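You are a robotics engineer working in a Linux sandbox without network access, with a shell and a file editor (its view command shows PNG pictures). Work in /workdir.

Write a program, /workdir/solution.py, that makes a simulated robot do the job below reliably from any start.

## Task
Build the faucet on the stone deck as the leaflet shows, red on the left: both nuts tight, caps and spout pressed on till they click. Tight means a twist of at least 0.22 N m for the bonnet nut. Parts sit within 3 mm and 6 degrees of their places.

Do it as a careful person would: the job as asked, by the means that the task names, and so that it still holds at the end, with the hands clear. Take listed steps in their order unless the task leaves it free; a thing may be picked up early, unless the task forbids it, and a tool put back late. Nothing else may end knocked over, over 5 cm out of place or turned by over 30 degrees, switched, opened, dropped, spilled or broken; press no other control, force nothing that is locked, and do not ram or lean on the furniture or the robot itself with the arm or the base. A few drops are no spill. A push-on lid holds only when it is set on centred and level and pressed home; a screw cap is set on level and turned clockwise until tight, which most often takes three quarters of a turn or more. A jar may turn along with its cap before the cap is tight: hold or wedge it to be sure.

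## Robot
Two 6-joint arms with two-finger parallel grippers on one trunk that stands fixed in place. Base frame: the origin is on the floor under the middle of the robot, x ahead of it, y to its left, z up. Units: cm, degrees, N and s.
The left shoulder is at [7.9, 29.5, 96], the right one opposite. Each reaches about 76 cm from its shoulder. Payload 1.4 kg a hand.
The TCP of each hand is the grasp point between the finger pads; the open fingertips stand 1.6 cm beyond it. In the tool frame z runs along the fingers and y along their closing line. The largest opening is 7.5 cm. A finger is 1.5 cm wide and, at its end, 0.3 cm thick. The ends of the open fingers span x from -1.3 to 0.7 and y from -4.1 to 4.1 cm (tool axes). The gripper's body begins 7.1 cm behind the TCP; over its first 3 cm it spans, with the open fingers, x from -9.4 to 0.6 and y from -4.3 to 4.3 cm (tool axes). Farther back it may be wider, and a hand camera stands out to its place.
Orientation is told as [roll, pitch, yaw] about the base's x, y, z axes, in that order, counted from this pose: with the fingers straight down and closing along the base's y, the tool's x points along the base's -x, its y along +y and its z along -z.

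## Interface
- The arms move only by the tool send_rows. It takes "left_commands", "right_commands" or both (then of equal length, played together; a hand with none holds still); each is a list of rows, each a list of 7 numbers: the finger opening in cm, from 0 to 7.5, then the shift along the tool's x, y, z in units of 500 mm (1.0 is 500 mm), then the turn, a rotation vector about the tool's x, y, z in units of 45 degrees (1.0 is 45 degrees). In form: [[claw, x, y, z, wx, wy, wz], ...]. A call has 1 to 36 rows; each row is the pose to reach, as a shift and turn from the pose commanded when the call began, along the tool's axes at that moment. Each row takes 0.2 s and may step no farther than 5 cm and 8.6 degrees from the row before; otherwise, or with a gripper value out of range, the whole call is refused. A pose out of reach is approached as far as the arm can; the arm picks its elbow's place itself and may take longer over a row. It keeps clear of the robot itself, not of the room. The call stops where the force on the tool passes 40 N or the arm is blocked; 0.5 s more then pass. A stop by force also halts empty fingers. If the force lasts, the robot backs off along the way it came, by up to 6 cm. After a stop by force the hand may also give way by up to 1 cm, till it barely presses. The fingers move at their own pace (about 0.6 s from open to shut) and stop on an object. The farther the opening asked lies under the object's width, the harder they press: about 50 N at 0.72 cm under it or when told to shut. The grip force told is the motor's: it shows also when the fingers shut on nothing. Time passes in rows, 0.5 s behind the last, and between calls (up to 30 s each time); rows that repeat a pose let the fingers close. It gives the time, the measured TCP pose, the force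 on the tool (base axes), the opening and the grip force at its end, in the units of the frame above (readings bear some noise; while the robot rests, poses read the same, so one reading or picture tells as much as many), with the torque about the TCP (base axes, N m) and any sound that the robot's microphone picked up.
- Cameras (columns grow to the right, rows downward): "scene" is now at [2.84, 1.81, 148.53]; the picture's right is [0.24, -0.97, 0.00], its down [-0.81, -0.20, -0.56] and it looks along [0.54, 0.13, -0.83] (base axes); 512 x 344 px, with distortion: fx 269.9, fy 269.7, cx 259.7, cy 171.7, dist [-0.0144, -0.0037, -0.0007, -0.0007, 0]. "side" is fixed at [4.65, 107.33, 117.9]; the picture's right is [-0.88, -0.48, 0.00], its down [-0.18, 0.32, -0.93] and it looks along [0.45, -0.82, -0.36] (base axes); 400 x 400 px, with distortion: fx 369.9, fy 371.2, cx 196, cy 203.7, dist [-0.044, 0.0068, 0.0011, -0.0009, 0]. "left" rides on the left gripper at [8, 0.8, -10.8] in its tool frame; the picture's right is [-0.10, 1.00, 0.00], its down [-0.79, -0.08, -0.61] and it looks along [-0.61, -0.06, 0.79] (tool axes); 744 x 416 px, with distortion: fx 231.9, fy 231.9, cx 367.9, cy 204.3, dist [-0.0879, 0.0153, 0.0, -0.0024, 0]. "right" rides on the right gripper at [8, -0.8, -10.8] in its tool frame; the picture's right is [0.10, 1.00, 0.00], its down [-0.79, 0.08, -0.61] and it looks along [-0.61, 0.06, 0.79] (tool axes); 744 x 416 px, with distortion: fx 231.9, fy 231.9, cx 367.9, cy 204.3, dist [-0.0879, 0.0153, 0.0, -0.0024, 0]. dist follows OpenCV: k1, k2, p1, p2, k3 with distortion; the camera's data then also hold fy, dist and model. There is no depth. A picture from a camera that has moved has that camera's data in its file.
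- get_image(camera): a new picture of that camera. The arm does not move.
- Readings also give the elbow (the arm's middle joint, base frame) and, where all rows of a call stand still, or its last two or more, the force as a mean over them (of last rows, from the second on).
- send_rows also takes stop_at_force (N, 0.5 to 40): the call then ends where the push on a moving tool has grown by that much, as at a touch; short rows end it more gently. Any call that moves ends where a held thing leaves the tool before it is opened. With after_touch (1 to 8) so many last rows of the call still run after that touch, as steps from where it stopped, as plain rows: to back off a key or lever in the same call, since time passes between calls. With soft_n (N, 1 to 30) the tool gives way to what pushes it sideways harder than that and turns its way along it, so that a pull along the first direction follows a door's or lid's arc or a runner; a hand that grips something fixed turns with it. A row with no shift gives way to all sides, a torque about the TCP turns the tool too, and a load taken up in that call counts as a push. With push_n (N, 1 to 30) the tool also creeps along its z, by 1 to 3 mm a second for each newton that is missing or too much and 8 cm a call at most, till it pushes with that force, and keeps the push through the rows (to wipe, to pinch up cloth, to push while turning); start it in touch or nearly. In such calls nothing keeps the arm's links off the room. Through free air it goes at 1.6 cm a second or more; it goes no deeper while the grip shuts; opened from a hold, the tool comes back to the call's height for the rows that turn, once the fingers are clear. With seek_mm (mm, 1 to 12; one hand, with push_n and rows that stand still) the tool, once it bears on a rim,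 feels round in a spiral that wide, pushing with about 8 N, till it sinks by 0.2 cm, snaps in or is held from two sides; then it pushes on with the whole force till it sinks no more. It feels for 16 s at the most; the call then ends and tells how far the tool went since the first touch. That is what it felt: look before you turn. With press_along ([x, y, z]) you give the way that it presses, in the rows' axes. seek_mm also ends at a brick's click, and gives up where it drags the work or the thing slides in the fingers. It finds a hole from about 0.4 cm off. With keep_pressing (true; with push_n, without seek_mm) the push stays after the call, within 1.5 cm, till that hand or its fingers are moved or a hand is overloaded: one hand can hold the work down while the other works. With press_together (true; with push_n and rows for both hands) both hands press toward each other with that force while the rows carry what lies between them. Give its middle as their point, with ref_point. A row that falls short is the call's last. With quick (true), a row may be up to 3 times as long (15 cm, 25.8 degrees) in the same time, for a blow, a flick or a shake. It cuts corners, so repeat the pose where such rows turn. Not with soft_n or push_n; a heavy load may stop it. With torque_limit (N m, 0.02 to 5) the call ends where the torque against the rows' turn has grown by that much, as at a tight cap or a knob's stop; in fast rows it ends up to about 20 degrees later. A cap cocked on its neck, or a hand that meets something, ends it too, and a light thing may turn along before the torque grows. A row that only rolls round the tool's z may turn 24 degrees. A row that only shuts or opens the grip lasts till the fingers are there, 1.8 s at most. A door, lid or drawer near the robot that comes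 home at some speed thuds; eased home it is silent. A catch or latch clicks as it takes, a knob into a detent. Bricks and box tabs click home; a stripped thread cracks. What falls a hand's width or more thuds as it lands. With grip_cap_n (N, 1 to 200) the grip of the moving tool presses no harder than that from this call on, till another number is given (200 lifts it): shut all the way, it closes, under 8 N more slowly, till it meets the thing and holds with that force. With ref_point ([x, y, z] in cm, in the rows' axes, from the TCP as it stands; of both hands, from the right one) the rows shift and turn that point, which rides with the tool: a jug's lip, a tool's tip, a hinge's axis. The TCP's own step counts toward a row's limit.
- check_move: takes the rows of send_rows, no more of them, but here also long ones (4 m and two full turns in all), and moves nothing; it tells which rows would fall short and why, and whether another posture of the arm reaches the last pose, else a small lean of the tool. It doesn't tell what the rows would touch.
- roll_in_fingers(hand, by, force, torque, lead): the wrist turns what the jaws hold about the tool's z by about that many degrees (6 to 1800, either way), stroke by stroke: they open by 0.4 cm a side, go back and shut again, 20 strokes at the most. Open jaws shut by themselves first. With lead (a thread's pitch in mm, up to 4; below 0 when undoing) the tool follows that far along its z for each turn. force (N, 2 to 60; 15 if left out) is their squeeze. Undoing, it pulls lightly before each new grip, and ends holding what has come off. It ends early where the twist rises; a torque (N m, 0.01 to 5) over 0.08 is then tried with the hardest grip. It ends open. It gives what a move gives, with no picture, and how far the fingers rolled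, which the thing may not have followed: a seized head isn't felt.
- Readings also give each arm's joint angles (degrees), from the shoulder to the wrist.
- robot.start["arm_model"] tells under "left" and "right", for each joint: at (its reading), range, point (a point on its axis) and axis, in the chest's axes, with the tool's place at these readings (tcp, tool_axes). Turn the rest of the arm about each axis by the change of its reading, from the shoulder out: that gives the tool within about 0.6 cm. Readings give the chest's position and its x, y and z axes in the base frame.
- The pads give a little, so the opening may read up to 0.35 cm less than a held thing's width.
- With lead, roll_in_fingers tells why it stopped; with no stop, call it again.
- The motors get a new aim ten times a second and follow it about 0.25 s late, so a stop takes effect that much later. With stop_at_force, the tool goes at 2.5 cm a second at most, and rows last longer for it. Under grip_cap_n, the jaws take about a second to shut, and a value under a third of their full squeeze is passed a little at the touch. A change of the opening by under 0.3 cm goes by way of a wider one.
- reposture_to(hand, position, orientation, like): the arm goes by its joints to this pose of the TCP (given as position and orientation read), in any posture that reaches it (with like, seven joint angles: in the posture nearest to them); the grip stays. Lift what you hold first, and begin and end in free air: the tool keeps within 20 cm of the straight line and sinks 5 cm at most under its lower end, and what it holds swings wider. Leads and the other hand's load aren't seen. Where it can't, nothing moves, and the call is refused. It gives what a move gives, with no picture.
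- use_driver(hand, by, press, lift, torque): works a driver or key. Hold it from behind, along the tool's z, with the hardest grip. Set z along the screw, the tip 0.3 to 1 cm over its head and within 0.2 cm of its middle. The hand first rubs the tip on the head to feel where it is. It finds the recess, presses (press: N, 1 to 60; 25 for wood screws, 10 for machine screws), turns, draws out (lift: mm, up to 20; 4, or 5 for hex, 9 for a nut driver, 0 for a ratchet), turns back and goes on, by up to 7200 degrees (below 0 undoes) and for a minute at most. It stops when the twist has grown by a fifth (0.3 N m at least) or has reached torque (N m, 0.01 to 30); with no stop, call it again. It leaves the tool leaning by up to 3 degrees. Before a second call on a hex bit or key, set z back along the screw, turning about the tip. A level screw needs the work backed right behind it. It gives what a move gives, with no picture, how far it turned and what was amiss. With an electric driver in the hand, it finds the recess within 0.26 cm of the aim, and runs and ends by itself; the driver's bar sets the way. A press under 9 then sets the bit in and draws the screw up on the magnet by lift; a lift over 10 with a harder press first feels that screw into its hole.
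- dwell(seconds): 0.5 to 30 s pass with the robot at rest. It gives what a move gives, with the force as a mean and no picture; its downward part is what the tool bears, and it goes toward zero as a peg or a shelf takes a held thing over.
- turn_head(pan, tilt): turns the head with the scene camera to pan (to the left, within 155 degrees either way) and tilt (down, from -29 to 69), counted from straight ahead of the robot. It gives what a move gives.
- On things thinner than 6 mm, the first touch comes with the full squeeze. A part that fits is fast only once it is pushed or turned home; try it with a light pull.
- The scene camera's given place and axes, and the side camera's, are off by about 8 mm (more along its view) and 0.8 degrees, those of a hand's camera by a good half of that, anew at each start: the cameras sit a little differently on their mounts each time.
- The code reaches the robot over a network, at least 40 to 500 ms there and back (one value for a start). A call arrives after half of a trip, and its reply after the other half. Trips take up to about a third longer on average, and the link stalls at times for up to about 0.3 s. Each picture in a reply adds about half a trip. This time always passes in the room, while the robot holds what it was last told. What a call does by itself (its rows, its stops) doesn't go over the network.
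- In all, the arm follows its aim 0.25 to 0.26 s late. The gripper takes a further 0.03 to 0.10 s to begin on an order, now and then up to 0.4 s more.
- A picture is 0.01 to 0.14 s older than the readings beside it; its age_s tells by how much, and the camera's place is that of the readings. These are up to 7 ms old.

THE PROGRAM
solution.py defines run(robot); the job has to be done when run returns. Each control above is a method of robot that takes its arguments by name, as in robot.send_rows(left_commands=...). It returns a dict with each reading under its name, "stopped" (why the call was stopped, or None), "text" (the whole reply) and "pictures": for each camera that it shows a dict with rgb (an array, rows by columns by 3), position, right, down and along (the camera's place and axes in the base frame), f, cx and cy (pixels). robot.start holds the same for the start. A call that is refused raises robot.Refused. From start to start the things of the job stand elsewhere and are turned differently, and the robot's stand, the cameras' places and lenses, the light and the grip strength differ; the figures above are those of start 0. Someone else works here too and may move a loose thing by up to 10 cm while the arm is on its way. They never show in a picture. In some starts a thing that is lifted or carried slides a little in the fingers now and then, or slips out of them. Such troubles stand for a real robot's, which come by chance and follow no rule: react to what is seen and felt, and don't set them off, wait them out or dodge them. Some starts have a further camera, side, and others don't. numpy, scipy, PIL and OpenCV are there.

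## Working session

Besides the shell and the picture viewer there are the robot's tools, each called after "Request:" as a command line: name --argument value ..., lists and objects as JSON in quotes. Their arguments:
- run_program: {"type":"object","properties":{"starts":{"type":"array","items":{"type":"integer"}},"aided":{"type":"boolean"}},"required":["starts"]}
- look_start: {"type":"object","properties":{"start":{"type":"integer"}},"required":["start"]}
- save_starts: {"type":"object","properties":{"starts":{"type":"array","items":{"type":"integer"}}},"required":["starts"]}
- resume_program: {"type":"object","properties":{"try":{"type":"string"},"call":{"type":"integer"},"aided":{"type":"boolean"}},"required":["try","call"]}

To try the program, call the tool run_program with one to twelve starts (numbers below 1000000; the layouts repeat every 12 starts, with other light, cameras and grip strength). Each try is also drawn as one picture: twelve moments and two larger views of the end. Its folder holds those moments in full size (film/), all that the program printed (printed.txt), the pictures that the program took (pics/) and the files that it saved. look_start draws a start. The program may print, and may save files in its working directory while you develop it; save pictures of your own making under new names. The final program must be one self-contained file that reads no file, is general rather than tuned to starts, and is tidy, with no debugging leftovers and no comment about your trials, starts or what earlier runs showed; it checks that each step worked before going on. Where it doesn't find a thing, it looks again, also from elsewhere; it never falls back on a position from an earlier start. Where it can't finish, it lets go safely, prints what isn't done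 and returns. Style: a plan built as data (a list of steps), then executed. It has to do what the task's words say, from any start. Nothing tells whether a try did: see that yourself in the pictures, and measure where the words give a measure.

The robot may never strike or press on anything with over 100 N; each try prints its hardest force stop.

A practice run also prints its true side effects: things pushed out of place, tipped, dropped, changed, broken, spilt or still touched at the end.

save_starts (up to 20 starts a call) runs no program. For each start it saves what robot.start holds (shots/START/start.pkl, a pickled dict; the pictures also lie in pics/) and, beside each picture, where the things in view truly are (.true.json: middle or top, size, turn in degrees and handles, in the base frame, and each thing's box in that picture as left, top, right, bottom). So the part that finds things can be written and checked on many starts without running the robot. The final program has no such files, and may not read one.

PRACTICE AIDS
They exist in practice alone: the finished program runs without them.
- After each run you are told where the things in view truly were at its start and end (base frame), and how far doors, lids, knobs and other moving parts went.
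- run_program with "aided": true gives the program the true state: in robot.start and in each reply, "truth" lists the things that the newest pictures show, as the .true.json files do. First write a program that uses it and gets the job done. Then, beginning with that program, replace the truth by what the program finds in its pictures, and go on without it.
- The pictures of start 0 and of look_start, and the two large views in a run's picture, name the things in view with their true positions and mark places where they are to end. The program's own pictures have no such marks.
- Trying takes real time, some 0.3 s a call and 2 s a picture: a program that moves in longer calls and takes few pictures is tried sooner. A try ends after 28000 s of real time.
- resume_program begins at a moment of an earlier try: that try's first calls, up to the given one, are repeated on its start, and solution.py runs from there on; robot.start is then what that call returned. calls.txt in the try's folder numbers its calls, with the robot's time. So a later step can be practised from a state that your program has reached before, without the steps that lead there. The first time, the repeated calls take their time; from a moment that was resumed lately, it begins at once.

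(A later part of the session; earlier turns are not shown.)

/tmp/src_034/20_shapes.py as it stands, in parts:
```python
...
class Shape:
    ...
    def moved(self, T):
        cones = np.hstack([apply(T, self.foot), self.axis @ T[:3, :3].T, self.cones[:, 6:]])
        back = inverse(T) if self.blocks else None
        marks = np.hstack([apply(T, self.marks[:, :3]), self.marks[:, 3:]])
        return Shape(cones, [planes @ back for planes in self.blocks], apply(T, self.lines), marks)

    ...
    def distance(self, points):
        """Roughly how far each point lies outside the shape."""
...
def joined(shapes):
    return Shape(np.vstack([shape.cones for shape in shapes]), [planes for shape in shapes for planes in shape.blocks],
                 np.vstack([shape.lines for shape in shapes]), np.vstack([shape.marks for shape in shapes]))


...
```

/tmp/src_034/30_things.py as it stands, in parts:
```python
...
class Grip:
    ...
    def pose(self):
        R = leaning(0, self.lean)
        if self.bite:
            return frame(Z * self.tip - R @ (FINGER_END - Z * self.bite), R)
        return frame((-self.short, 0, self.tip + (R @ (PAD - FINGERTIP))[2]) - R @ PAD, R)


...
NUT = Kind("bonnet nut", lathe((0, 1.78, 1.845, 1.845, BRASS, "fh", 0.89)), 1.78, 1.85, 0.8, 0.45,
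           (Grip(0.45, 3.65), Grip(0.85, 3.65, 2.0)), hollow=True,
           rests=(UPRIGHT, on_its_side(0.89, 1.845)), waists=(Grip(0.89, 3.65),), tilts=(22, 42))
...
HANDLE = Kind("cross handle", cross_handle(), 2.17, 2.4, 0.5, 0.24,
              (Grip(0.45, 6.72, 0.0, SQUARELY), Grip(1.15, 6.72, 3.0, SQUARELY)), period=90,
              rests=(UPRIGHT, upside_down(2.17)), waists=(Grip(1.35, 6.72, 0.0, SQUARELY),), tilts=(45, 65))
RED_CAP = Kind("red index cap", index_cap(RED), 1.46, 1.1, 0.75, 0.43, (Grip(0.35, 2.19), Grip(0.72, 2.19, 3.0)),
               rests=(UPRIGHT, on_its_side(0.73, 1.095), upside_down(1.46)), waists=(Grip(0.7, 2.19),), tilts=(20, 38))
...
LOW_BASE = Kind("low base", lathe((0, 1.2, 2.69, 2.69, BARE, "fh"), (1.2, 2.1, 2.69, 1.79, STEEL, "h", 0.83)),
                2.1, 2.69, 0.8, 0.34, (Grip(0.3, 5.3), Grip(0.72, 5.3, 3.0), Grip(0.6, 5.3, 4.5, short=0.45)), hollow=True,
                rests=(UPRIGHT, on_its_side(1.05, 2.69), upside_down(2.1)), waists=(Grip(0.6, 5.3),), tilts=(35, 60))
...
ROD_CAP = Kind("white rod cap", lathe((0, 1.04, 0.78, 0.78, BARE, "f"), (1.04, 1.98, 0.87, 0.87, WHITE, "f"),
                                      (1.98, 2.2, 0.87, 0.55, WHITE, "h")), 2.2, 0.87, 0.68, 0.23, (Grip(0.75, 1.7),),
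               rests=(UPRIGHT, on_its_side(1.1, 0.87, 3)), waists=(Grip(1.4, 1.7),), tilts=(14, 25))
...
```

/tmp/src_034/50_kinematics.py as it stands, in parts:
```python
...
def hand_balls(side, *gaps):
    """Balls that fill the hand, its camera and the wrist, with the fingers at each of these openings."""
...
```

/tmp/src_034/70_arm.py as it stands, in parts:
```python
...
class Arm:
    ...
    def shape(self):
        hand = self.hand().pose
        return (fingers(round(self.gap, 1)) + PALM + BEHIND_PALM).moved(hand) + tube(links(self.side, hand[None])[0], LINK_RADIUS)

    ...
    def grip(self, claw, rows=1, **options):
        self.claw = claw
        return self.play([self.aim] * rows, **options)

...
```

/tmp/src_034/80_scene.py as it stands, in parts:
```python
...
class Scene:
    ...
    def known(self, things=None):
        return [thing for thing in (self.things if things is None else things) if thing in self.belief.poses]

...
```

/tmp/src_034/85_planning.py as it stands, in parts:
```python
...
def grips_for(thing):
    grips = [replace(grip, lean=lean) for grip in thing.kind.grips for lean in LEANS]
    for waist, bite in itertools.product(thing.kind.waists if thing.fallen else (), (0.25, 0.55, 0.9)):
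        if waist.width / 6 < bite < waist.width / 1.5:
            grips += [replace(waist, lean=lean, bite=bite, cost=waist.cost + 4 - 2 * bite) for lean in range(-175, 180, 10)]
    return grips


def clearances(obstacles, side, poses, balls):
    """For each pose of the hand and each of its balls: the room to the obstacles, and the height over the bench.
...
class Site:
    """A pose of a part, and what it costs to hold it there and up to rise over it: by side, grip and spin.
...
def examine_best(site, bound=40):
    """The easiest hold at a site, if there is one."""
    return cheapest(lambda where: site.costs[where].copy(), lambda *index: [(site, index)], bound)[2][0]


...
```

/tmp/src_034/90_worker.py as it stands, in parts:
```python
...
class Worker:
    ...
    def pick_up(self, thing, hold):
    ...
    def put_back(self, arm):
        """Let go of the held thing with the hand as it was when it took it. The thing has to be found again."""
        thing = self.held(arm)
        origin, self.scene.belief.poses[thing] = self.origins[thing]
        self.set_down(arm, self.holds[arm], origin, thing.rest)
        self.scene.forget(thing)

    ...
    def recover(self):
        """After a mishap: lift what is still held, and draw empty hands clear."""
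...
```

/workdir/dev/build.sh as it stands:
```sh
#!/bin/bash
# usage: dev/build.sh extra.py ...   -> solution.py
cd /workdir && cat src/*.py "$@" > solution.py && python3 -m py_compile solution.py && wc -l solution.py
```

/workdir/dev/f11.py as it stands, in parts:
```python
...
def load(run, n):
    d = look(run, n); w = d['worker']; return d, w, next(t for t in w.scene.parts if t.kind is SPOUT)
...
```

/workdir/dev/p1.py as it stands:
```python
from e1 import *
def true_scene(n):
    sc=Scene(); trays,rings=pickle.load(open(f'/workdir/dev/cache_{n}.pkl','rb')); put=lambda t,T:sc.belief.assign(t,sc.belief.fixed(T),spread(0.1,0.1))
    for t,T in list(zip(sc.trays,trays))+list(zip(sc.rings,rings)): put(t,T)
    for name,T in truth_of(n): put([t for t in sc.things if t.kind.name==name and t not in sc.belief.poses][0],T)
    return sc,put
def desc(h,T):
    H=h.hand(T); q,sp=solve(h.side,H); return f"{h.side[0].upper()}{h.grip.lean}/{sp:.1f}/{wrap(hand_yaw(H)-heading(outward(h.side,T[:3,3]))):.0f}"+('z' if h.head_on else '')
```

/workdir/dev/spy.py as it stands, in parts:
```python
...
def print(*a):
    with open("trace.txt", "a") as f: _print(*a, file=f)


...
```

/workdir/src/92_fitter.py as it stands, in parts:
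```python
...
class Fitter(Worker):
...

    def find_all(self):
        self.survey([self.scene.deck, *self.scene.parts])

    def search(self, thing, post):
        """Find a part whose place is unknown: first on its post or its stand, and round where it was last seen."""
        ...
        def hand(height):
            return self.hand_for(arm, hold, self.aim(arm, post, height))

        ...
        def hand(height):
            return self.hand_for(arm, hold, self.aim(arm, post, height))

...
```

```bash
cd /workdir/runs/034_start75; python3 - <<'EOF'
import cv2, numpy as np, json
ims=[]
for n in (424,428,430,437,440,443):
    im=cv2.imread(f'pics/{n}_left.png')[::-1,::-1].copy(); p=json.load(open(f'pics/{n}_left.json')); cv2.putText(im,str(n)+str(np.round(p['position'],1)),(5,20),0,0.6,(0,255,255),2); ims.append(im)
cv2.imwrite('/tmp/b.png',np.vstack([np.hstack(ims[i:i+2]) for i in (0,2,4)]))
EOF
```

```text
(no output)
```

View /tmp/b.png

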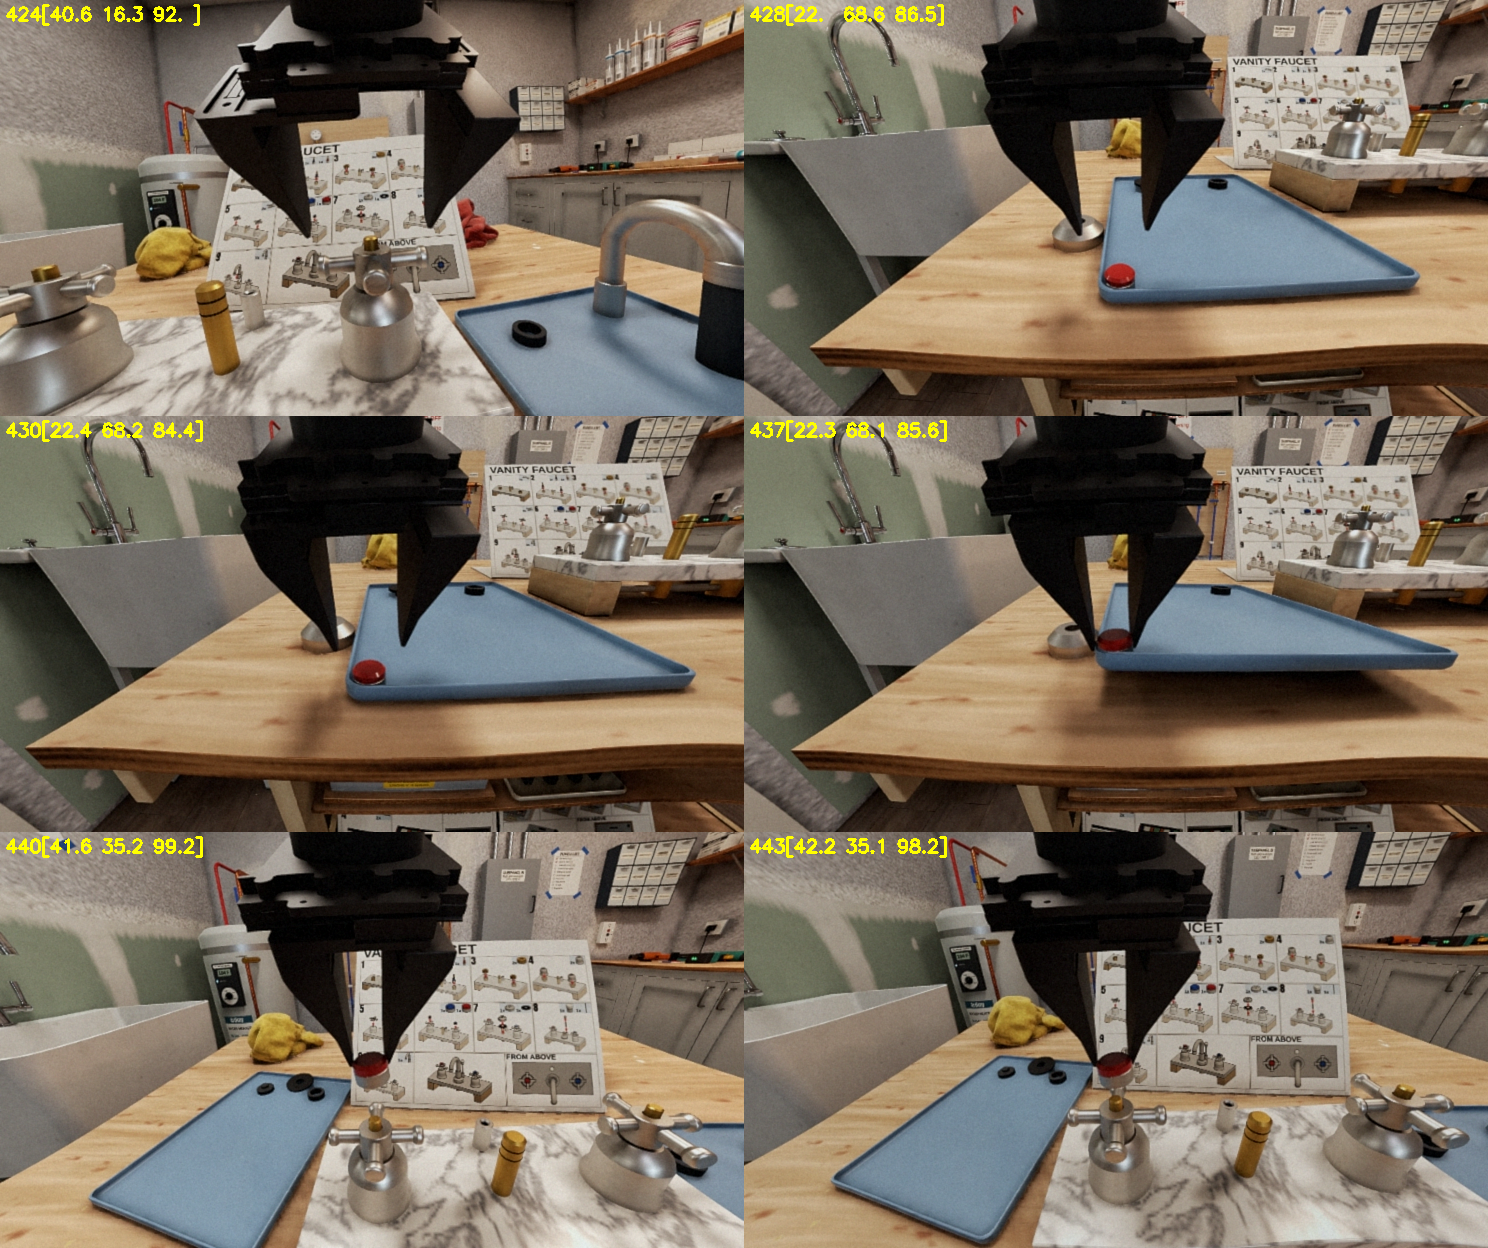

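```bash
cd /workdir; cat src/30_things.py; grep -n "def hand_balls" -B2 -A28 src/*.py
```

```text
# ----------------------------------------------------------------------------------------------
# The things of the job. Each stands on its own origin with its axis along z.
# The deck's x runs to its back, its y to its left as seen from the front.
# ----------------------------------------------------------------------------------------------

BENCH_Z = 74.0
SLAB_HALF, SLAB_TOP = np.array([6.45, 15.95]), 6.6
POSTS = {"hot": (-1.0, 10.2), "cold": (-1.0, -10.2), "shank": (-1.0, 0.0), "guide": (3.8, 0.0)}
TRAY_HALF, TRAY_FLOOR, TRAY_RIM = np.array([16.0, 11.85]), 0.4, 1.0


def on_post(post, height):
    return frame((*POSTS[post], SLAB_TOP + height))


def deck():
    valve = lathe((0, 2.1, 1.4, 1.4, BRASS, "fh", 1.0))
    return (box((*-SLAB_HALF, SLAB_TOP - 1.9), (*SLAB_HALF, SLAB_TOP - 0.05), shown=True) + painted(SLAB_HALF, SLAB_TOP, WHITE)
            + box((-6, 11.5, 0), (6, 15.5, 4.6)) + box((-6, -15.5, 0), (6, -11.5, 4.6))
            + valve.moved(on_post("hot", 0)) + valve.moved(on_post("cold", 0))
            + lathe((0, 5.55, 0.8, 0.8, BRASS, "f"), (5.55, 5.8, 0.8, 0.55, BARE, "h")).moved(on_post("shank", 0))
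            + lathe((0, 3.1, 0.83, 0.83, BARE, "fh")).moved(on_post("guide", 0)))


def tray():
    """Only its rim: the floor counts as a part of the bench."""
    rims = []
    for yaw, (ahead, aside) in zip((0, 90, 180, 270), [TRAY_HALF, TRAY_HALF[::-1]] * 2):
        corners = list(itertools.product((ahead - 0.35, ahead), (0.5 - aside, aside - 0.5), (0, TRAY_RIM)))
        rims.append(block(apply(upright((0, 0, 0), yaw), corners), [(4, 6), (5, 7)]))
    return joined(rims) + painted(TRAY_HALF, TRAY_FLOOR, SKY)


def cartridge(colour):
    return lathe((0, 0.45, 0.98, 0.98, BARE, "f"), (0.45, 2.14, 0.98, 0.98, BARE, "f"), (2.14, 2.38, 1.31, 1.31, BARE, "fh"),
                 (2.38, 4.8, 0.8, 0.8, colour, "fh"), (4.8, 7.72, 0.43, 0.43, BRASS, "h"))


def index_cap(colour):
    return lathe((0, 0.85, 1.095, 1.095, BARE, "f"), (0.85, 1.2, 1.095, 1.095, BARE, "f"), (1.2, 1.46, 1.095, 0.89, colour, "h"))


def cross_handle():
    arm = lathe((1.0, 2.9, 0.49, 0.49, BARE, ""), (2.9, 3.23, 0.68, 0.68, BARE, "f"), (3.23, 3.36, 0.68, 0.57, BARE, "h"))
    glints = Shape(marks=[(0.8, 0, 2.18, WHITE), (1.8, 0, 1.85, WHITE), (2.5, 0, 1.85, WHITE)])
    arm = arm.moved(frame(Z * 1.35, turn(Y * 90))) + glints
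    return lathe((0, 2.17, 1.16, 1.16, STEEL, "fh", 0.44)) + joined([arm.moved(upright(0, yaw)) for yaw in (0, 90, 180, 270)])


SPOUT_ARC = 4.17
AT_OUTLET = frame((-2 * SPOUT_ARC, 0, 0))


def spout():
    arc = [(SPOUT_ARC * (math.cos(a) - 1), 0, 8.77 + SPOUT_ARC * math.sin(a)) for a in np.linspace(0, np.pi, 11)]
    return (lathe((0, 3.9, 1.41, 1.41, BARE, "fh")) + tube([(0, 0, 3.9)] + arc, 1.06)
            + lathe((7.3, 8.9, 1.12, 1.12, BARE, "fh")).moved(AT_OUTLET))


@dataclass(frozen=True)
class Grip:
    """The fingers close across a part's axis, leaning from it."""
    tip: float  # how high over its foot their tips go
    width: float
    cost: float = 0.0  # how much less sure this is than the part's best grip
    spins: tuple = ()  # the only ways that the hand may be turned about the part's axis
    short: float = 0.0  # how far short of that axis the pads close
    lean: float = 0.0
    bite: float = 0.0  # for a fallen part: how far the tips pass its axis, which they do at the height tip

    @property
    def opening(self):
        return min(self.width + 1.8, FULLY_OPEN)

    @cached_property
    def pose(self):
        R = leaning(0, self.lean)
        if self.bite:
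            return frame(Z * self.tip - R @ (FINGER_END - Z * self.bite), R)
        return frame((-self.short, 0, self.tip + (R @ (PAD - FINGERTIP))[2]) - R @ PAD, R)


UPRIGHT = np.eye(4)


def upside_down(height):
    return frame(Z * height, turn(X * 180))


def on_its_side(middle, radius, slope=0.0, spin=0.0):
    return frame(Z * radius, turn(Y * (90 - slope))) @ upright(-Z * middle, spin)


@dataclass(frozen=True, eq=False)
class Kind:
    name: str
    shape: Shape
    height: float
    radius: float
    plain: float  # how well its shape matches a clear picture of it, with all its paints
    faint: float  # the least match that tells it from the background, with its fast paints alone
    grips: tuple = ()
    period: float = 0.0  # the turn that leaves it looking the same, or 0 if it is round
    stand: Shape = Shape()  # what it rests on or in till it is first taken
    raised: float = 0.0  # how high that stand holds it
    sunk: float = 0.0  # how far it has to rise to be free of that stand
    hollow: bool = False  # whether a fingertip finds a hold in its top
    slender: bool = False  # whether the hand that holds it sees too little of it
    rests: tuple = (UPRIGHT,)  # its poses over a floor that it has fallen on
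    waists: tuple = ()  # where it can be gripped then
    tilts: tuple = ()  # tilts from which it drops back on its foot

    @property
    def large(self):
        return self.radius > 5

    @property
    def has_stand(self):
        return len(self.stand.cones) > 0


SQUARELY = 0, 90, 180, 270
DECK = Kind("deck", deck(), 12.4, 6.5, 0.75, 0.42, period=360)
TRAY = Kind("tray", tray(), TRAY_RIM, 11.0, 0.7, 0.35, period=180)
RING = Kind("empty holder", lathe((0, 1.0, 1.6, 1.6, DARK, "fh", 1.09)), 1.0, 1.6, 0.8, 0.45)
RED_CARTRIDGE = Kind("red cartridge", cartridge(RED), 7.72, 1.3, 0.58, 0.38, (Grip(2.8, 1.6), Grip(5.4, 0.86, 1.5)),
                     rests=(UPRIGHT, on_its_side(3.86, 1.55, 8.5), on_its_side(3.86, 1.06, -9.3)),
                     waists=(Grip(3.8, 1.6), Grip(6.3, 0.86, 1.0)))
BLUE_CARTRIDGE = replace(RED_CARTRIDGE, name="blue cartridge", shape=cartridge(BLUE))
NUT = Kind("bonnet nut", lathe((0, 1.78, 1.845, 1.845, BRASS, "fh", 0.89)), 1.78, 1.85, 0.8, 0.45,
           (Grip(0.45, 3.65), Grip(0.85, 3.65, 2.0)), hollow=True,
           rests=(UPRIGHT, on_its_side(0.89, 1.845)), waists=(Grip(0.89, 3.65),), tilts=(22, 42))
TALL_BASE = Kind("tall base", lathe((0, 1.15, 2.72, 2.37, BARE, "f"), (1.15, 3.28, 2.37, 2.37, BARE, "h"),
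                                    (3.28, 4.68, 2.37, 1.36, STEEL, "h", 0.89)), 4.68, 2.72, 0.8, 0.34,
                 (Grip(1.35, 4.74), Grip(2.3, 4.74, 1.5), Grip(2.3, 4.74, 3.0, short=0.5)), hollow=True,
                 rests=(UPRIGHT, on_its_side(2.34, 2.46, -6), upside_down(4.68)), waists=(Grip(2.3, 4.74),), tilts=(18, 32))
HANDLE = Kind("cross handle", cross_handle(), 2.17, 2.4, 0.5, 0.24,
              (Grip(0.45, 6.72, 0.0, SQUARELY), Grip(1.15, 6.72, 3.0, SQUARELY)), period=90,
              rests=(UPRIGHT, upside_down(2.17)), waists=(Grip(1.35, 6.72, 0.0, SQUARELY),), tilts=(45, 65))
RED_CAP = Kind("red index cap", index_cap(RED), 1.46, 1.1, 0.75, 0.43, (Grip(0.35, 2.19), Grip(0.72, 2.19, 3.0)),
               rests=(UPRIGHT, on_its_side(0.73, 1.095), upside_down(1.46)), waists=(Grip(0.7, 2.19),), tilts=(20, 38))
BLUE_CAP = replace(RED_CAP, name="blue index cap", shape=index_cap(BLUE))
GASKET = Kind("gasket", lathe((0, 0.5, 2.75, 2.75, DARK, "fh", 0.835)), 0.5, 2.75, 0.8, 0.42,
              (Grip(-0.45, 5.45), Grip(0.02, 5.45, 5.0)),
              stand=lathe((-0.9, 0, 2.0, 2.0, BARE, "")), raised=0.9)
LOW_BASE = Kind("low base", lathe((0, 1.2, 2.69, 2.69, BARE, "fh"), (1.2, 2.1, 2.69, 1.79, STEEL, "h", 0.83)),
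                2.1, 2.69, 0.8, 0.34, (Grip(0.3, 5.3), Grip(0.72, 5.3, 3.0), Grip(0.6, 5.3, 4.5, short=0.45)), hollow=True,
                rests=(UPRIGHT, on_its_side(1.05, 2.69), upside_down(2.1)), waists=(Grip(0.6, 5.3),), tilts=(35, 60))
ROD = Kind("lift rod", lathe((0, 9.4, 0.3, 0.3, BARE, "fh")), 9.4, 1.16, 0.55, 0.38,
           (Grip(4.5, 0.6), Grip(6.5, 0.6, 0.3), Grip(7.8, 0.6, 2.0)), stand=lathe((0, 2.5, 1.16, 1.16, DARK, "fh")), sunk=2.5,
           slender=True, rests=(on_its_side(4.7, 0.3),), waists=(Grip(5.6, 0.6), Grip(7.6, 0.6, 0.3)))
ROD_CAP = Kind("white rod cap", lathe((0, 1.04, 0.78, 0.78, BARE, "f"), (1.04, 1.98, 0.87, 0.87, WHITE, "f"),
                                      (1.98, 2.2, 0.87, 0.55, WHITE, "h")), 2.2, 0.87, 0.68, 0.23, (Grip(0.75, 1.7),),
               rests=(UPRIGHT, on_its_side(1.1, 0.87, 3)), waists=(Grip(1.4, 1.7),), tilts=(14, 25))
SPOUT = Kind("spout", spout(), 14.0, 1.41, 0.55, 0.27,
             (Grip(4.6, 2.12), Grip(8.8, 2.12, 0.5, (0,), 0.15), Grip(8.8, 2.12, 0.5, (180,), -0.15),
              Grip(10.6, 2.12, 2.0, (0,), 1.1), Grip(10.6, 2.12, 2.0, (180,), -1.1)), period=360,
             stand=lathe((0, 7.3, 1.0, 1.0, DARK, "f")).moved(AT_OUTLET) + lathe((0, 3.1, 0.75, 0.75, BARE, "")), sunk=3.5,
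             slender=True, rests=(on_its_side(7, 1.3, -2, 90), on_its_side(7, 1.3, -2, -90)),
             waists=(Grip(5.8, 2.12), Grip(8.0, 2.12)))
PARTS = (RED_CARTRIDGE, BLUE_CARTRIDGE, NUT, NUT, TALL_BASE, TALL_BASE, HANDLE, HANDLE, RED_CAP, BLUE_CAP,
         GASKET, LOW_BASE, ROD, ROD_CAP, SPOUT)
src/50_kinematics.py-133-
src/50_kinematics.py-134-@lru_cache(64)
src/50_kinematics.py:135:def hand_balls(side, *gaps):
src/50_kinematics.py-136-    """Balls that fill the hand, its camera and the wrist, with the fingers at each of these openings."""
src/50_kinematics.py-137-    rods = []
src/50_kinematics.py-138-    for z, back, inner, outer in FINGER_SECTIONS:
src/50_kinematics.py-139-        r = (outer - inner) / 2
src/50_kinematics.py-140-        rods.append([(0.66 - r, inner + r, z, r), (back / 2, inner + 0.8 * r, z, 0.8 * r),
src/50_kinematics.py-141-                     (back + r / 2, inner + r / 2, z, r / 2)])
src/50_kinematics.py-142-    finger = np.vstack([chain(*ends) for near, far in zip(rods, rods[1:]) for ends in zip(near, far)]
src/50_kinematics.py-143-                       + [chain((-0.15, 0.1, 1.5, 0.1), (0.3, 0.1, 1.5, 0.1))])
src/50_kinematics.py-144-    balls = [(finger + (0, gap / 2, 0, 0)) * (1, sign, 1, 1) for gap in gaps for sign in (1, -1)]
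src/50_kinematics.py-145-    balls += [chain((x, -2.8, -8.6, 1.9), (x, 2.8, -8.6, 1.9)) for x in np.linspace(-7.9, -0.9, 4)]
src/50_kinematics.py-146-    cube = apply(CAMERA_MOUNT[side], list(itertools.product((-1.0, 0, 1.0), (-1.0, 1.0), (-2.3, -0.3))))
src/50_kinematics.py-147-    return np.vstack(balls + [np.c_[cube, np.full(len(cube), 0.45)], chain((0, 0, -11.6, 1.0), (8.8, 0, -11.6, 1.0)),
src/50_kinematics.py-148-                              chain((-4.4, 0, -11, 3.5), (-4.4, 0, -19, LINK_RADIUS))])
```

```bash
cd /workdir; sed -n 1,235p src/80_scene.py
```

```text
# ----------------------------------------------------------------------------------------------
# The scene: where the things are, and how pictures tell it.
# ----------------------------------------------------------------------------------------------

class Thing:
    """Its pose in the belief is given from its holder: an arm, another thing, or (None) the floor.
    rest is its pose over the floor that it last rested on. Without one, it is as it was laid out."""

    def __init__(self, kind, rest=None):
        self.kind, self.holder = kind, None
        self.rest, self.on_stand = (frame(Z * kind.raised), True) if rest is None else (rest, False)

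    @property
    def shape(self):
        return self.kind.shape + self.kind.stand if self.on_stand else self.kind.shape

    @property
    def plain(self):
        """How well it matches a clear picture of it. A dark stand shows better than any part."""
        return 0.8 if self.on_stand and self.kind.has_stand else self.kind.plain

    @property
    def fallen(self):
        return self.rest[2, 2] < 0.9

    @property
    def lying(self):
        return abs(self.rest[2, 2]) < 0.9

    @property
    def fitted(self):
        return isinstance(self.holder, Thing)


@dataclass(eq=False)
class Shot:
    """A view with the arm that took it (None for the head), as that arm then stood."""
    view: View
    arm: Arm = None
    q: np.ndarray = None
    gap: float = 0.0


def grid(lo, hi, gap):
    """Points all over a rectangle of the bench."""
    return np.stack(np.meshgrid(*(np.arange(a, b, gap) for a, b in zip(lo, hi)), [BENCH_Z]), axis=-1)[:, :, 0]


WORK_AREA = (20, -60), (86, 84)


class Scene:
    def __init__(self):
        self.deck, self.trays, self.rings = Thing(DECK), [Thing(TRAY), Thing(TRAY)], [Thing(RING), Thing(RING)]
        self.parts = [Thing(kind) for kind in PARTS]
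        self.things = [self.deck, *self.trays, *self.rings, *self.parts]
        self.belief = Belief([(side, name) for side in SIDES for name in Arm.UNKNOWNS] + ["head", *self.things])
        self.empty_stands, self.last_seen, self.letdowns = {}, {}, []
        self.foreseen = {}  # while a later grip is planned: where things will be by then

    def known(self, things=None):
        return [thing for thing in (self.things if things is None else things) if thing in self.belief.poses]

    def base(self, holder):
        if holder is None:
            return self.belief.fixed(np.eye(4))
        return holder.hand() if isinstance(holder, Arm) else self.estimate(holder)

    def estimate(self, thing):
        return self.base(thing.holder) @ self.belief.frame(thing)

    def pose(self, thing):
        pose = self.belief.poses[thing]
        return pose if thing.holder is None else self.base(thing.holder).pose @ pose

    def foot(self, thing):
        return self.pose(thing)[:3, 3]

    def hand_over(self, thing, holder, noise):
        """From now on the thing moves with this holder."""
        self.belief.assign(thing, self.base(holder).inverse() @ self.estimate(thing), noise)
        thing.holder = holder

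    def forget(self, thing):
        self.last_seen[thing] = self.pose(thing)
        thing.holder = None
        del self.belief.poses[thing]

    def give_up(self, thing):
        """The thing is not where it was believed to be."""
        self.letdowns.append((thing.kind, self.pose(thing)))
        self.forget(thing)

    def distrust(self, kind, pose):
        """How often such a thing was sought in vain in this pose."""
        return sum(other is kind and norm((pose - tried)[:3, 3]) < 1 and pose[:3, 2] @ tried[:3, 2] > 0.8
                   for other, tried in self.letdowns)

    def floor(self, points, slab=True):
        """The height of the bench, tray or slab under each point."""
        heights = np.full(np.shape(points)[:-1], BENCH_Z)
        for thing in self.known(self.trays + [self.deck] * slab):
            half, top = (SLAB_HALF, SLAB_TOP) if thing is self.deck else (TRAY_HALF, TRAY_FLOOR)
            within = (abs(apply(inverse(self.pose(thing)), points)[..., :2]) < half).all(-1)
            heights = np.where(within, BENCH_Z + top, heights)
        return heights

    def room(self, feet, others):
        """How much free space there is round things that stand at these feet."""
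        rooms = [np.min([shape.distance(feet + Z * height) for height in (0.3, 2.0, 5.0)], axis=0)
                 for shape in (Shape(others.cones), others)]
        return np.where(feet[..., 2] > BENCH_Z + SLAB_TOP / 2, *rooms)

    def solids(self, without=(), keep=lambda thing, foot: True, later=False):
        poses = {thing: self.foreseen[thing] if later and thing in self.foreseen else self.pose(thing)
                 for thing in self.known() if thing not in without}
        return joined([Shape()] + [thing.kind.stand.moved(pose) for thing, pose in self.empty_stands.items()]
                      + [thing.shape.moved(pose) for thing, pose in poses.items() if keep(thing, pose[:3, 3])])

    def hazards(self, without=()):
        """The solids, and each thing whose place is unknown where it was last seen: it may be there still."""
        lost = [thing.shape.moved(pose) for thing, pose in self.last_seen.items() if thing not in self.belief.poses]
        return joined([self.solids(without), *lost])

    def camera(self, shot):
        """The shot's camera as now believed. The view is put there."""
        mount = self.belief.frame((shot.arm.side, "mount") if shot.arm else "head")
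        camera = shot.arm.hand(shot.q) @ mount if shot.arm else mount
        shot.view.pose = camera.pose
        return camera

    def blind(self, shot):
        return (fingers(shot.gap) + PALM).moved(shot.arm.hand(shot.q).pose) if shot.arm else Shape()

    def screens(self, shot, point, without):
        """What may hide a thing at this point from the shot."""
        ray = point - shot.view.eye

        def in_the_way(thing, foot):
            if thing.kind.large:
                return thing is self.deck or shot.view.eye[2] < BENCH_Z + 9
            along = np.clip((foot - shot.view.eye) @ ray / (ray @ ray), 0, 1)
            return without is self.deck or norm(foot - shot.view.eye - along * ray) < 6 + thing.kind.height

        other_arm = isinstance(without.holder, Arm) and without.holder is not shot.arm
        return self.blind(shot) + self.solids([without], in_the_way) + (without.holder.shape() if other_arm else Shape())

    def calibrate(self, shot):
        """The fingers' outline tells how the camera sits on the hand."""
        mount, view = self.belief.frame((shot.arm.side, "mount")), shot.view
        view.pose = mount.pose
        H = -mount.about(view.eye)
        before = H @ self.belief.cov @ H.T + spread(0.02, 0.05)
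        match = locate(view, fingers(shot.gap), np.eye(4), before, view.eye)
        if match.score > 0.5:
            self.belief.learn(H, before, step_between(np.eye(4), match.pose, view.eye), match.spread)

    def match(self, shot, thing, estimate, extra=0.0, heeded=FAST_PAINTS):
        """Look for the thing near this estimate. Gives the match and what it would teach the belief."""
        camera, kind = self.camera(shot), thing.kind
        pivot = apply(estimate.pose, Z * kind.height / 2)
        H = estimate.about(pivot) - camera.about(pivot)
        ray = pivot - shot.view.eye
        shift, tilt = ((0.001, 0.001, 0.002), 0.1) if kind is DECK else ((0.002, 0.002, 0.05 if kind.slender else 0.012), 1.0)
        before = H @ self.belief.cov @ H.T + spread(np.array(shift) * norm(ray), tilt, turn_onto(Z, ray)) + extra
        match = locate(shot.view, thing.shape, estimate.pose, before, pivot, self.screens(shot, pivot, thing), heeded)
        return match, (H, before, step_between(estimate.pose, match.pose, pivot), match.spread)

    def observe(self, shot, thing, upsets=(), heeded=FAST_PAINTS):
        """Mend the belief from a shot. Tells whether the thing was there, or None if it is out of sight.
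        upsets are the covariances of shifts that the thing may or may not have made since it was last seen."""
        match, lesson = self.match(shot, thing, self.estimate(thing), heeded=heeded)
        if match.share < (0.12 if thing is self.deck else 0.25):
            return None
        least, suffered = 0.8 * thing.kind.faint, 0.0
        convincing = max(least if thing.holder else thing.kind.faint, 0.8 * thing.kind.plain * thing.kind.large)
        for upset in upsets:
            if match.score < 1.8 * thing.kind.faint:
                self.belief.blur(thing, upset)
                other, other_lesson = self.match(shot, thing, self.estimate(thing))
                self.belief.blur(thing, -upset)
                if other.score > max(match.score + 0.06, convincing):
                    match, lesson, suffered = other, other_lesson, upset
        self.belief.blur(thing, suffered)
        if match.score > least:
            self.belief.learn(*lesson)
        return match.score > least

    def pinch(self, thing, arm, pad):
        """The arm's fingers have shut on the thing at its point pad: that lies midway between them, and its axis along them."""
        self.hand_over(thing, arm, spread((0.07, 0.3, 0.07), 1.5) + spread(0, (0, 0, 3), inverse(arm.hand().pose)[:3, :3]))
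        held = self.belief.frame(thing)
        point, axis = apply(held.pose, pad), held.pose[:3, 2]
        H = np.array([held.about(point)[1], cross(axis, Y) @ held.about(point)[3:]])
        before = H @ self.belief.cov @ H.T + np.diag([0.02, 0.5]) ** 2
        self.belief.learn(H, before, -np.array([point[1], math.degrees(axis[1])]), np.zeros((2, 2)))

    def likeness(self, shot, thing, spots):
        """How much the shot looks like the thing resting at each spot, and at what yaw."""
        self.camera(shot)
        kind, long = thing.kind, thing.kind.large or thing.lying and thing.kind.height > 7
        view, middle = shot.view.halved() if long else shot.view, apply(thing.rest, Z * kind.height / 2)
        near = np.flatnonzero(view.shows(spots + middle) & (norm(spots - view.eye) < (62 if shot.arm else 150)))
        uv = view.project(spots[near] + middle)
        _, tiles = np.unique(uv // (20 if long else 40) @ (1, 1000), return_inverse=True)
        period = 360 if thing.lying else kind.period or 1
        yaws = np.arange(0, period, 5 if kind.large else 10 if long or kind is HANDLE else 30)
        scores = np.zeros((len(spots), len(yaws)), np.float32)
        for inside in (tiles == tile for tile in range(tiles.max(initial=-1) + 1)):
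            anchor = spots[near[inside]].mean(0)
            slides = uv[inside] - view.project(anchor + middle)
            reach = np.ceil(abs(slides).max(0)).astype(int) + 1
            for i, yaw in enumerate(yaws):
                sketch = Sketch(view, thing.shape.moved(upright(anchor, yaw) @ thing.rest))
                if len(sketch.points) < 8 or sketch.share < 0.5:
                    break
                table = cv2.GaussianBlur(sketch.scores(view, np.eye(4), reach), (0, 0), 0.6)
                scores[near[inside], i] = sample(table, (slides + reach)[None])[0]
                if scores[near[inside]].max() < 0.08:
                    break
        return scores.max(1), yaws[scores.argmax(1)]

    def suggestions(self, shots, thing, area, count):
        """The poses on the bench where the shots agree best that the thing rests."""
        kind = thing.kind
        spots = grid(*area, 0.7 if kind.large else 0.3)
        size, spots = spots.shape[:2], spots.reshape(-1, 3)
        spots[:, 2] = self.floor_for(thing, spots)
        scores, yaws = map(np.array, zip(*(self.likeness(shot, thing, spots) for shot in shots)))
        nearby = np.array([cv2.dilate(score.reshape(size), np.ones((5, 5))).ravel() for score in scores])
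        agreed, poses = nearby.max(0) * 0.3 + np.sort(nearby, axis=0)[-2:].mean(0) * 0.7, []
        while len(poses) < count and agreed.max() > 0.15:
            gaps = norm(spots - spots[agreed.argmax()])
```

```bash
cd /workdir; cat /tmp/extra33.py | head -60; cat > dev/f18.py <<'EOF'
from p1 import *
# how near the planned fingertips come to a tray's rim, for each part's first grip
def job(n):
    sc, put = true_scene(n); out = []
    rims = joined([t.shape.moved(sc.pose(t)) for t in sc.known(sc.trays)])
    for th in sc.known(sc.parts):
        foot = sc.foot(th); d = rims.distance(np.array([[foot[0], foot[1], 74.7]]))[0] - th.kind.radius
        if d > 1.3: continue
        h = examine_best(Site(sc, th, grips_for(th), sc.pose(th), True))
        if not h: out.append(f'{th.kind.name} none'); continue
        balls = hand_balls(h.side, h.grip.width, (h.grip.width + h.grip.opening) / 2, h.grip.opening)
        room = clearances(rims, h.side, [h.hand(sc.pose(th))], balls)[0].min()
        out.append(f'{th.kind.name} d {d:.1f} z {foot[2]:.1f} tip {h.grip.tip} room {room:.2f}')
    return n, out
for n in range(12): print(*job(n))
EOF
cd dev; python3 f18.py; cd ..; grep -h -B8 "shut gap" runs/0{28,30}_*/trace.txt | awk '/approach/{k=$2" "$3; t=""; for(i=1;i<=NF;i++) if($i=="tip") t=$(i+1)} /shut gap/{print k, t, $3}' | sort | awk '{k=$1" "$2" "$3; a[k]=a[k]" "$NF} END{for(k in a) print k":"a[k]}' | sort | cut -c1-200
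```

```text
ONLY = lambda start, index, step: index == 0 or step[0] == "inspect" or step[1:2] in ((GASKET,), (LOW_BASE,), (SPOUT,))
START = int(os.getcwd().split("start")[-1]) if "start" in os.getcwd() else 0
STATE = dict(squares=0, slid=False)

@patch(Fitter, "sight")
def _(old, self, spout, post):
    before = self.on_deck(spout)[1]; old(self, spout, post)
    print(f"  SIGHT[{self.robot.calls}] clicked {self.clicked(post)} {before:.1f} -> {self.on_deck(spout)[1]:.1f} scores", [round(s[1], 2) for s in SCORES[-2:]], tell(self, spout))

@patch(Fitter, "lift_and_turn")
def _(old, self, arm, thing, post, angle):
    before, n = arm.hand().pose, self.robot.calls; old(self, arm, thing, post, angle)
    print(f"    TURNED {wrap(hand_yaw(arm.hand().pose) - hand_yaw(before)):.1f} of {angle:.1f} in {self.robot.calls - n} calls, rise {(arm.hand().pose - before)[2, 3]:.1f} F {arm.force} clicked {self.clicked(post)}")

@patch(Fitter, "square")
def _(old, self, kind, post):
    STATE["squares"] += 1; thing = self.part(kind, post)
    if STATE["squares"] == 2 and START % 2:
        self.scene.belief.poses[thing] = self.scene.belief.poses[thing] @ upright(0, -self.on_deck(thing)[1]); print("  PLANTED: belief set to 0")
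    old(self, kind, post)
    if STATE["squares"] == 1 and START % 2:
        off = 8 if START % 4 == 1 else -8; print("  PLANTED: turn", off)
        arm, stroke = self.regrip(thing, off); self.shut(arm, thing)
        (height, yaw), before = self.on_deck(thing), hand_yaw(arm.hand().pose)
        self.lift_and_turn(arm, thing, post, stroke)
        self.leave(arm, thing, post, height, yaw + hand_yaw(arm.hand().pose) - before)

@patch(Fitter, "slip_on")
def _(old, self, arm, hold, post):
    if START % 3 == 0 and not STATE["slid"]:
        STATE["slid"] = True; a = START * 1.3; thing = self.held(arm)
        self.scene.belief.poses[thing] = shifted(self.scene.belief.poses[thing], 1.4 * np.array([np.cos(a), 0, np.sin(a)])); print("  PLANTED: slide", np.cos(a), np.sin(a))
    return old(self, arm, hold, post)
0 ['cross handle d 0.7 z 74.2 tip 0.45 room 1.99', 'cross handle d -0.4 z 74.4 tip 0.45 room 0.79', 'red index cap d 1.0 z 74.3 tip 0.35 room 0.72', 'blue index cap d 0.9 z 74.3 tip 0.35 room 0.85']
1 ['red index cap d 1.0 z 74.3 tip 0.35 room 0.77', 'low base d 0.1 z 74.4 tip 0.3 room 0.18']
2 ['cross handle d -0.6 z 74.4 tip 0.45 room 0.40', 'low base d 0.2 z 74.4 tip 0.3 room 0.74', 'white rod cap d 0.1 z 74.4 tip 0.75 room 0.50']
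3 ['red index cap d -0.1 z 74.3 tip 0.72 room 0.23', 'low base d 0.2 z 74.0 tip 0.3 room 0.80', 'white rod cap d -0.0 z 74.4 tip 0.75 room 0.63']
4 ['low base d 0.1 z 74.4 tip 0.3 room 0.67']
5 ['red cartridge d 0.6 z 74.4 tip 2.8 room 2.38', 'bonnet nut d 0.9 z 74.4 tip 0.45 room 0.61', 'cross handle d 1.1 z 74.4 tip 0.45 room 0.34', 'cross handle d 0.5 z 74.4 tip 0.45 room 1.36']
6 ['red cartridge d -0.3 z 74.4 tip 2.8 room 2.30', 'cross handle d 0.0 z 74.5 tip 0.45 room 0.26']
7 ['red index cap d 0.7 z 74.3 tip 0.35 room 0.80', 'low base d 0.8 z 74.4 tip 0.3 room 1.48', 'white rod cap d 0.0 z 74.4 tip 0.75 room 0.41']
8 ['bonnet nut d 0.7 z 74.4 tip 0.45 room 0.67', 'tall base d -0.3 z 74.4 tip 1.35 room 0.85', 'tall base d 0.1 z 74.4 tip 1.35 room 0.80', 'cross handle d -1.1 z 74.4 tip 1.15 room 0.73', 'red index cap d 0.2 z 74.3 tip 0.35 room 0.63', 'low base d 1.2 z 74.0 tip 0.3 room 0.96']
9 ['blue cartridge d -0.2 z 74.0 tip 2.8 room 1.94', 'bonnet nut d -0.1 z 74.4 tip 0.85 room 0.42', 'cross handle d -0.7 z 74.1 tip 0.45 room 2.07', 'low base d -0.1 z 74.4 tip 0.3 room 0.67']
10 ['bonnet nut d 1.1 z 74.4 tip 0.45 room 0.83', 'cross handle d 0.1 z 74.2 tip 0.45 room 0.22']
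11 ['bonnet nut d 0.2 z 74.4 tip 0.45 room 0.37', 'white rod cap d 0.1 z 74.0 tip 0.75 room 0.31']
blue cartridge 2.8: 1.53 1.54 1.54 1.55 1.55 1.55 1.55 1.56 1.56 1.56
blue cartridge 5.4: 0.77 0.78
blue index 0.35: 2.0 2.01 2.02 2.04 2.04 2.04 2.05 2.05 2.06 2.07 2.08 2.09
bonnet nut 0.45: 3.52 3.53 3.53 3.53 3.53 3.53 3.53 3.53 3.54 3.54 3.54 3.54 3.54 3.54 3.54 3.54 3.54 3.54 3.54 3.55 3.55 3.55 3.55 3.55 3.55 3.55 3.56 3.56 3.56 3.56 3.56 3.56 3.56 3.56 3.56 3.56 3.5
bonnet nut 0.85: 3.69 3.8
cross handle 0.45: 6.7 6.7 6.7 6.7 6.72 6.72 6.72 6.72 6.73 6.73 6.73 6.73 6.73 6.73 6.73 6.73 6.73 6.73 6.73 6.73 6.73 6.73 6.73
cross handle 1.15: 6.7 6.71
gasket at -0.45: 0.0 5.2 5.2 5.2 5.21 5.28 5.3 5.4 5.42 5.45 5.47 5.48 5.48 5.54
lift rod 4.5: 0.46 0.47 0.47 0.47 0.47 0.48 0.48 0.48 0.48 0.49
lift rod 6.5: 0.47
low base 0.3: 5.05 5.06 5.07 5.08 5.08 5.18 5.22 5.29 5.3 5.3
low base 0.72: 5.28
red cartridge 2.8: 1.53 1.53 1.54 1.54 1.54 1.55 1.55 1.55 1.55 1.55 1.56
red cartridge 5.4: 0.78
red index 0.35: 2.01 2.02 2.02 2.03 2.04 2.05 2.05 2.05 2.06 2.06 2.07 2.09
red index 0.72: 2.0
spout at 10.6: 2.13 2.14 2.14 2.14 2.15 2.15 2.15 2.15 2.16 2.17
spout at 4.6: 2.11 2.11 2.12 2.14 2.26
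spout at 8.8: 2.1 2.14 2.14 2.14 2.14 2.14 2.15 2.15 2.15 2.15 2.16 2.16 2.17 2.17 2.17
tall base 1.35: 4.51 4.52 4.56 4.56 4.56 4.56 4.58 4.58 4.58 4.58 4.58 4.59 4.59 4.59 4.59 4.6 4.6 4.6 4.6 4.6 4.61 4.62 4.62 4.62 4.63
tall base 2.3: 4.59
white rod 0.75: 1.42 1.57 1.6 1.61 1.61 1.61 1.62 1.62 1.62 1.62 1.62 1.62 1.62 1.63 1.63 1.63 1.63 1.63 1.64
```

```bash
cd /workdir; cat > /tmp/extra35.py <<'EOF'

START = int(os.getcwd().split("start")[-1]) if "start" in os.getcwd() else 0
KIND = {3: RED_CAP, 15: RED_CAP, 27: RED_CAP, 39: ROD_CAP, 1: LOW_BASE, 6: HANDLE, 10: HANDLE, 9: NUT, 11: NUT, 23: ROD_CAP, 7: ROD_CAP, 8: RED_CAP}.get(START, RED_CAP)

def rim_test(self):
    sc = self.scene; rims = joined([t.shape.moved(sc.pose(t)) for t in sc.known(sc.trays)])
    thing = min((t for t in sc.parts if t.kind is KIND), key=lambda t: abs(rims.distance(sc.foot(t)[None] + Z * 0.3)[0] - t.kind.radius))
    for depth in ((0.45, 0.25) if START != 15 else (0.0, -0.2)):
        try:
            if not sc.known([thing]): self.search(thing, "hot")
            hold = examine_best(Site(sc, thing, grips_for(thing), sc.pose(thing), True))
            hold = replace(hold, grip=replace(hold.grip, tip=max(hold.grip.tip - depth, 0.1)))
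            self.pick_up(thing, hold); print("  LIFTED", self.robot.calls, depth)
            self.put_back(thing.holder)
        except Mishap as e:
            print("  MISHAP", e); self.recover()

Fitter.rim_test = rim_test
PLAN = [("find_all",), ("rim_test",)]
EOF
dev/build.sh dev/spy.py /tmp/extra35.py
```

```text
2694 solution.py
```

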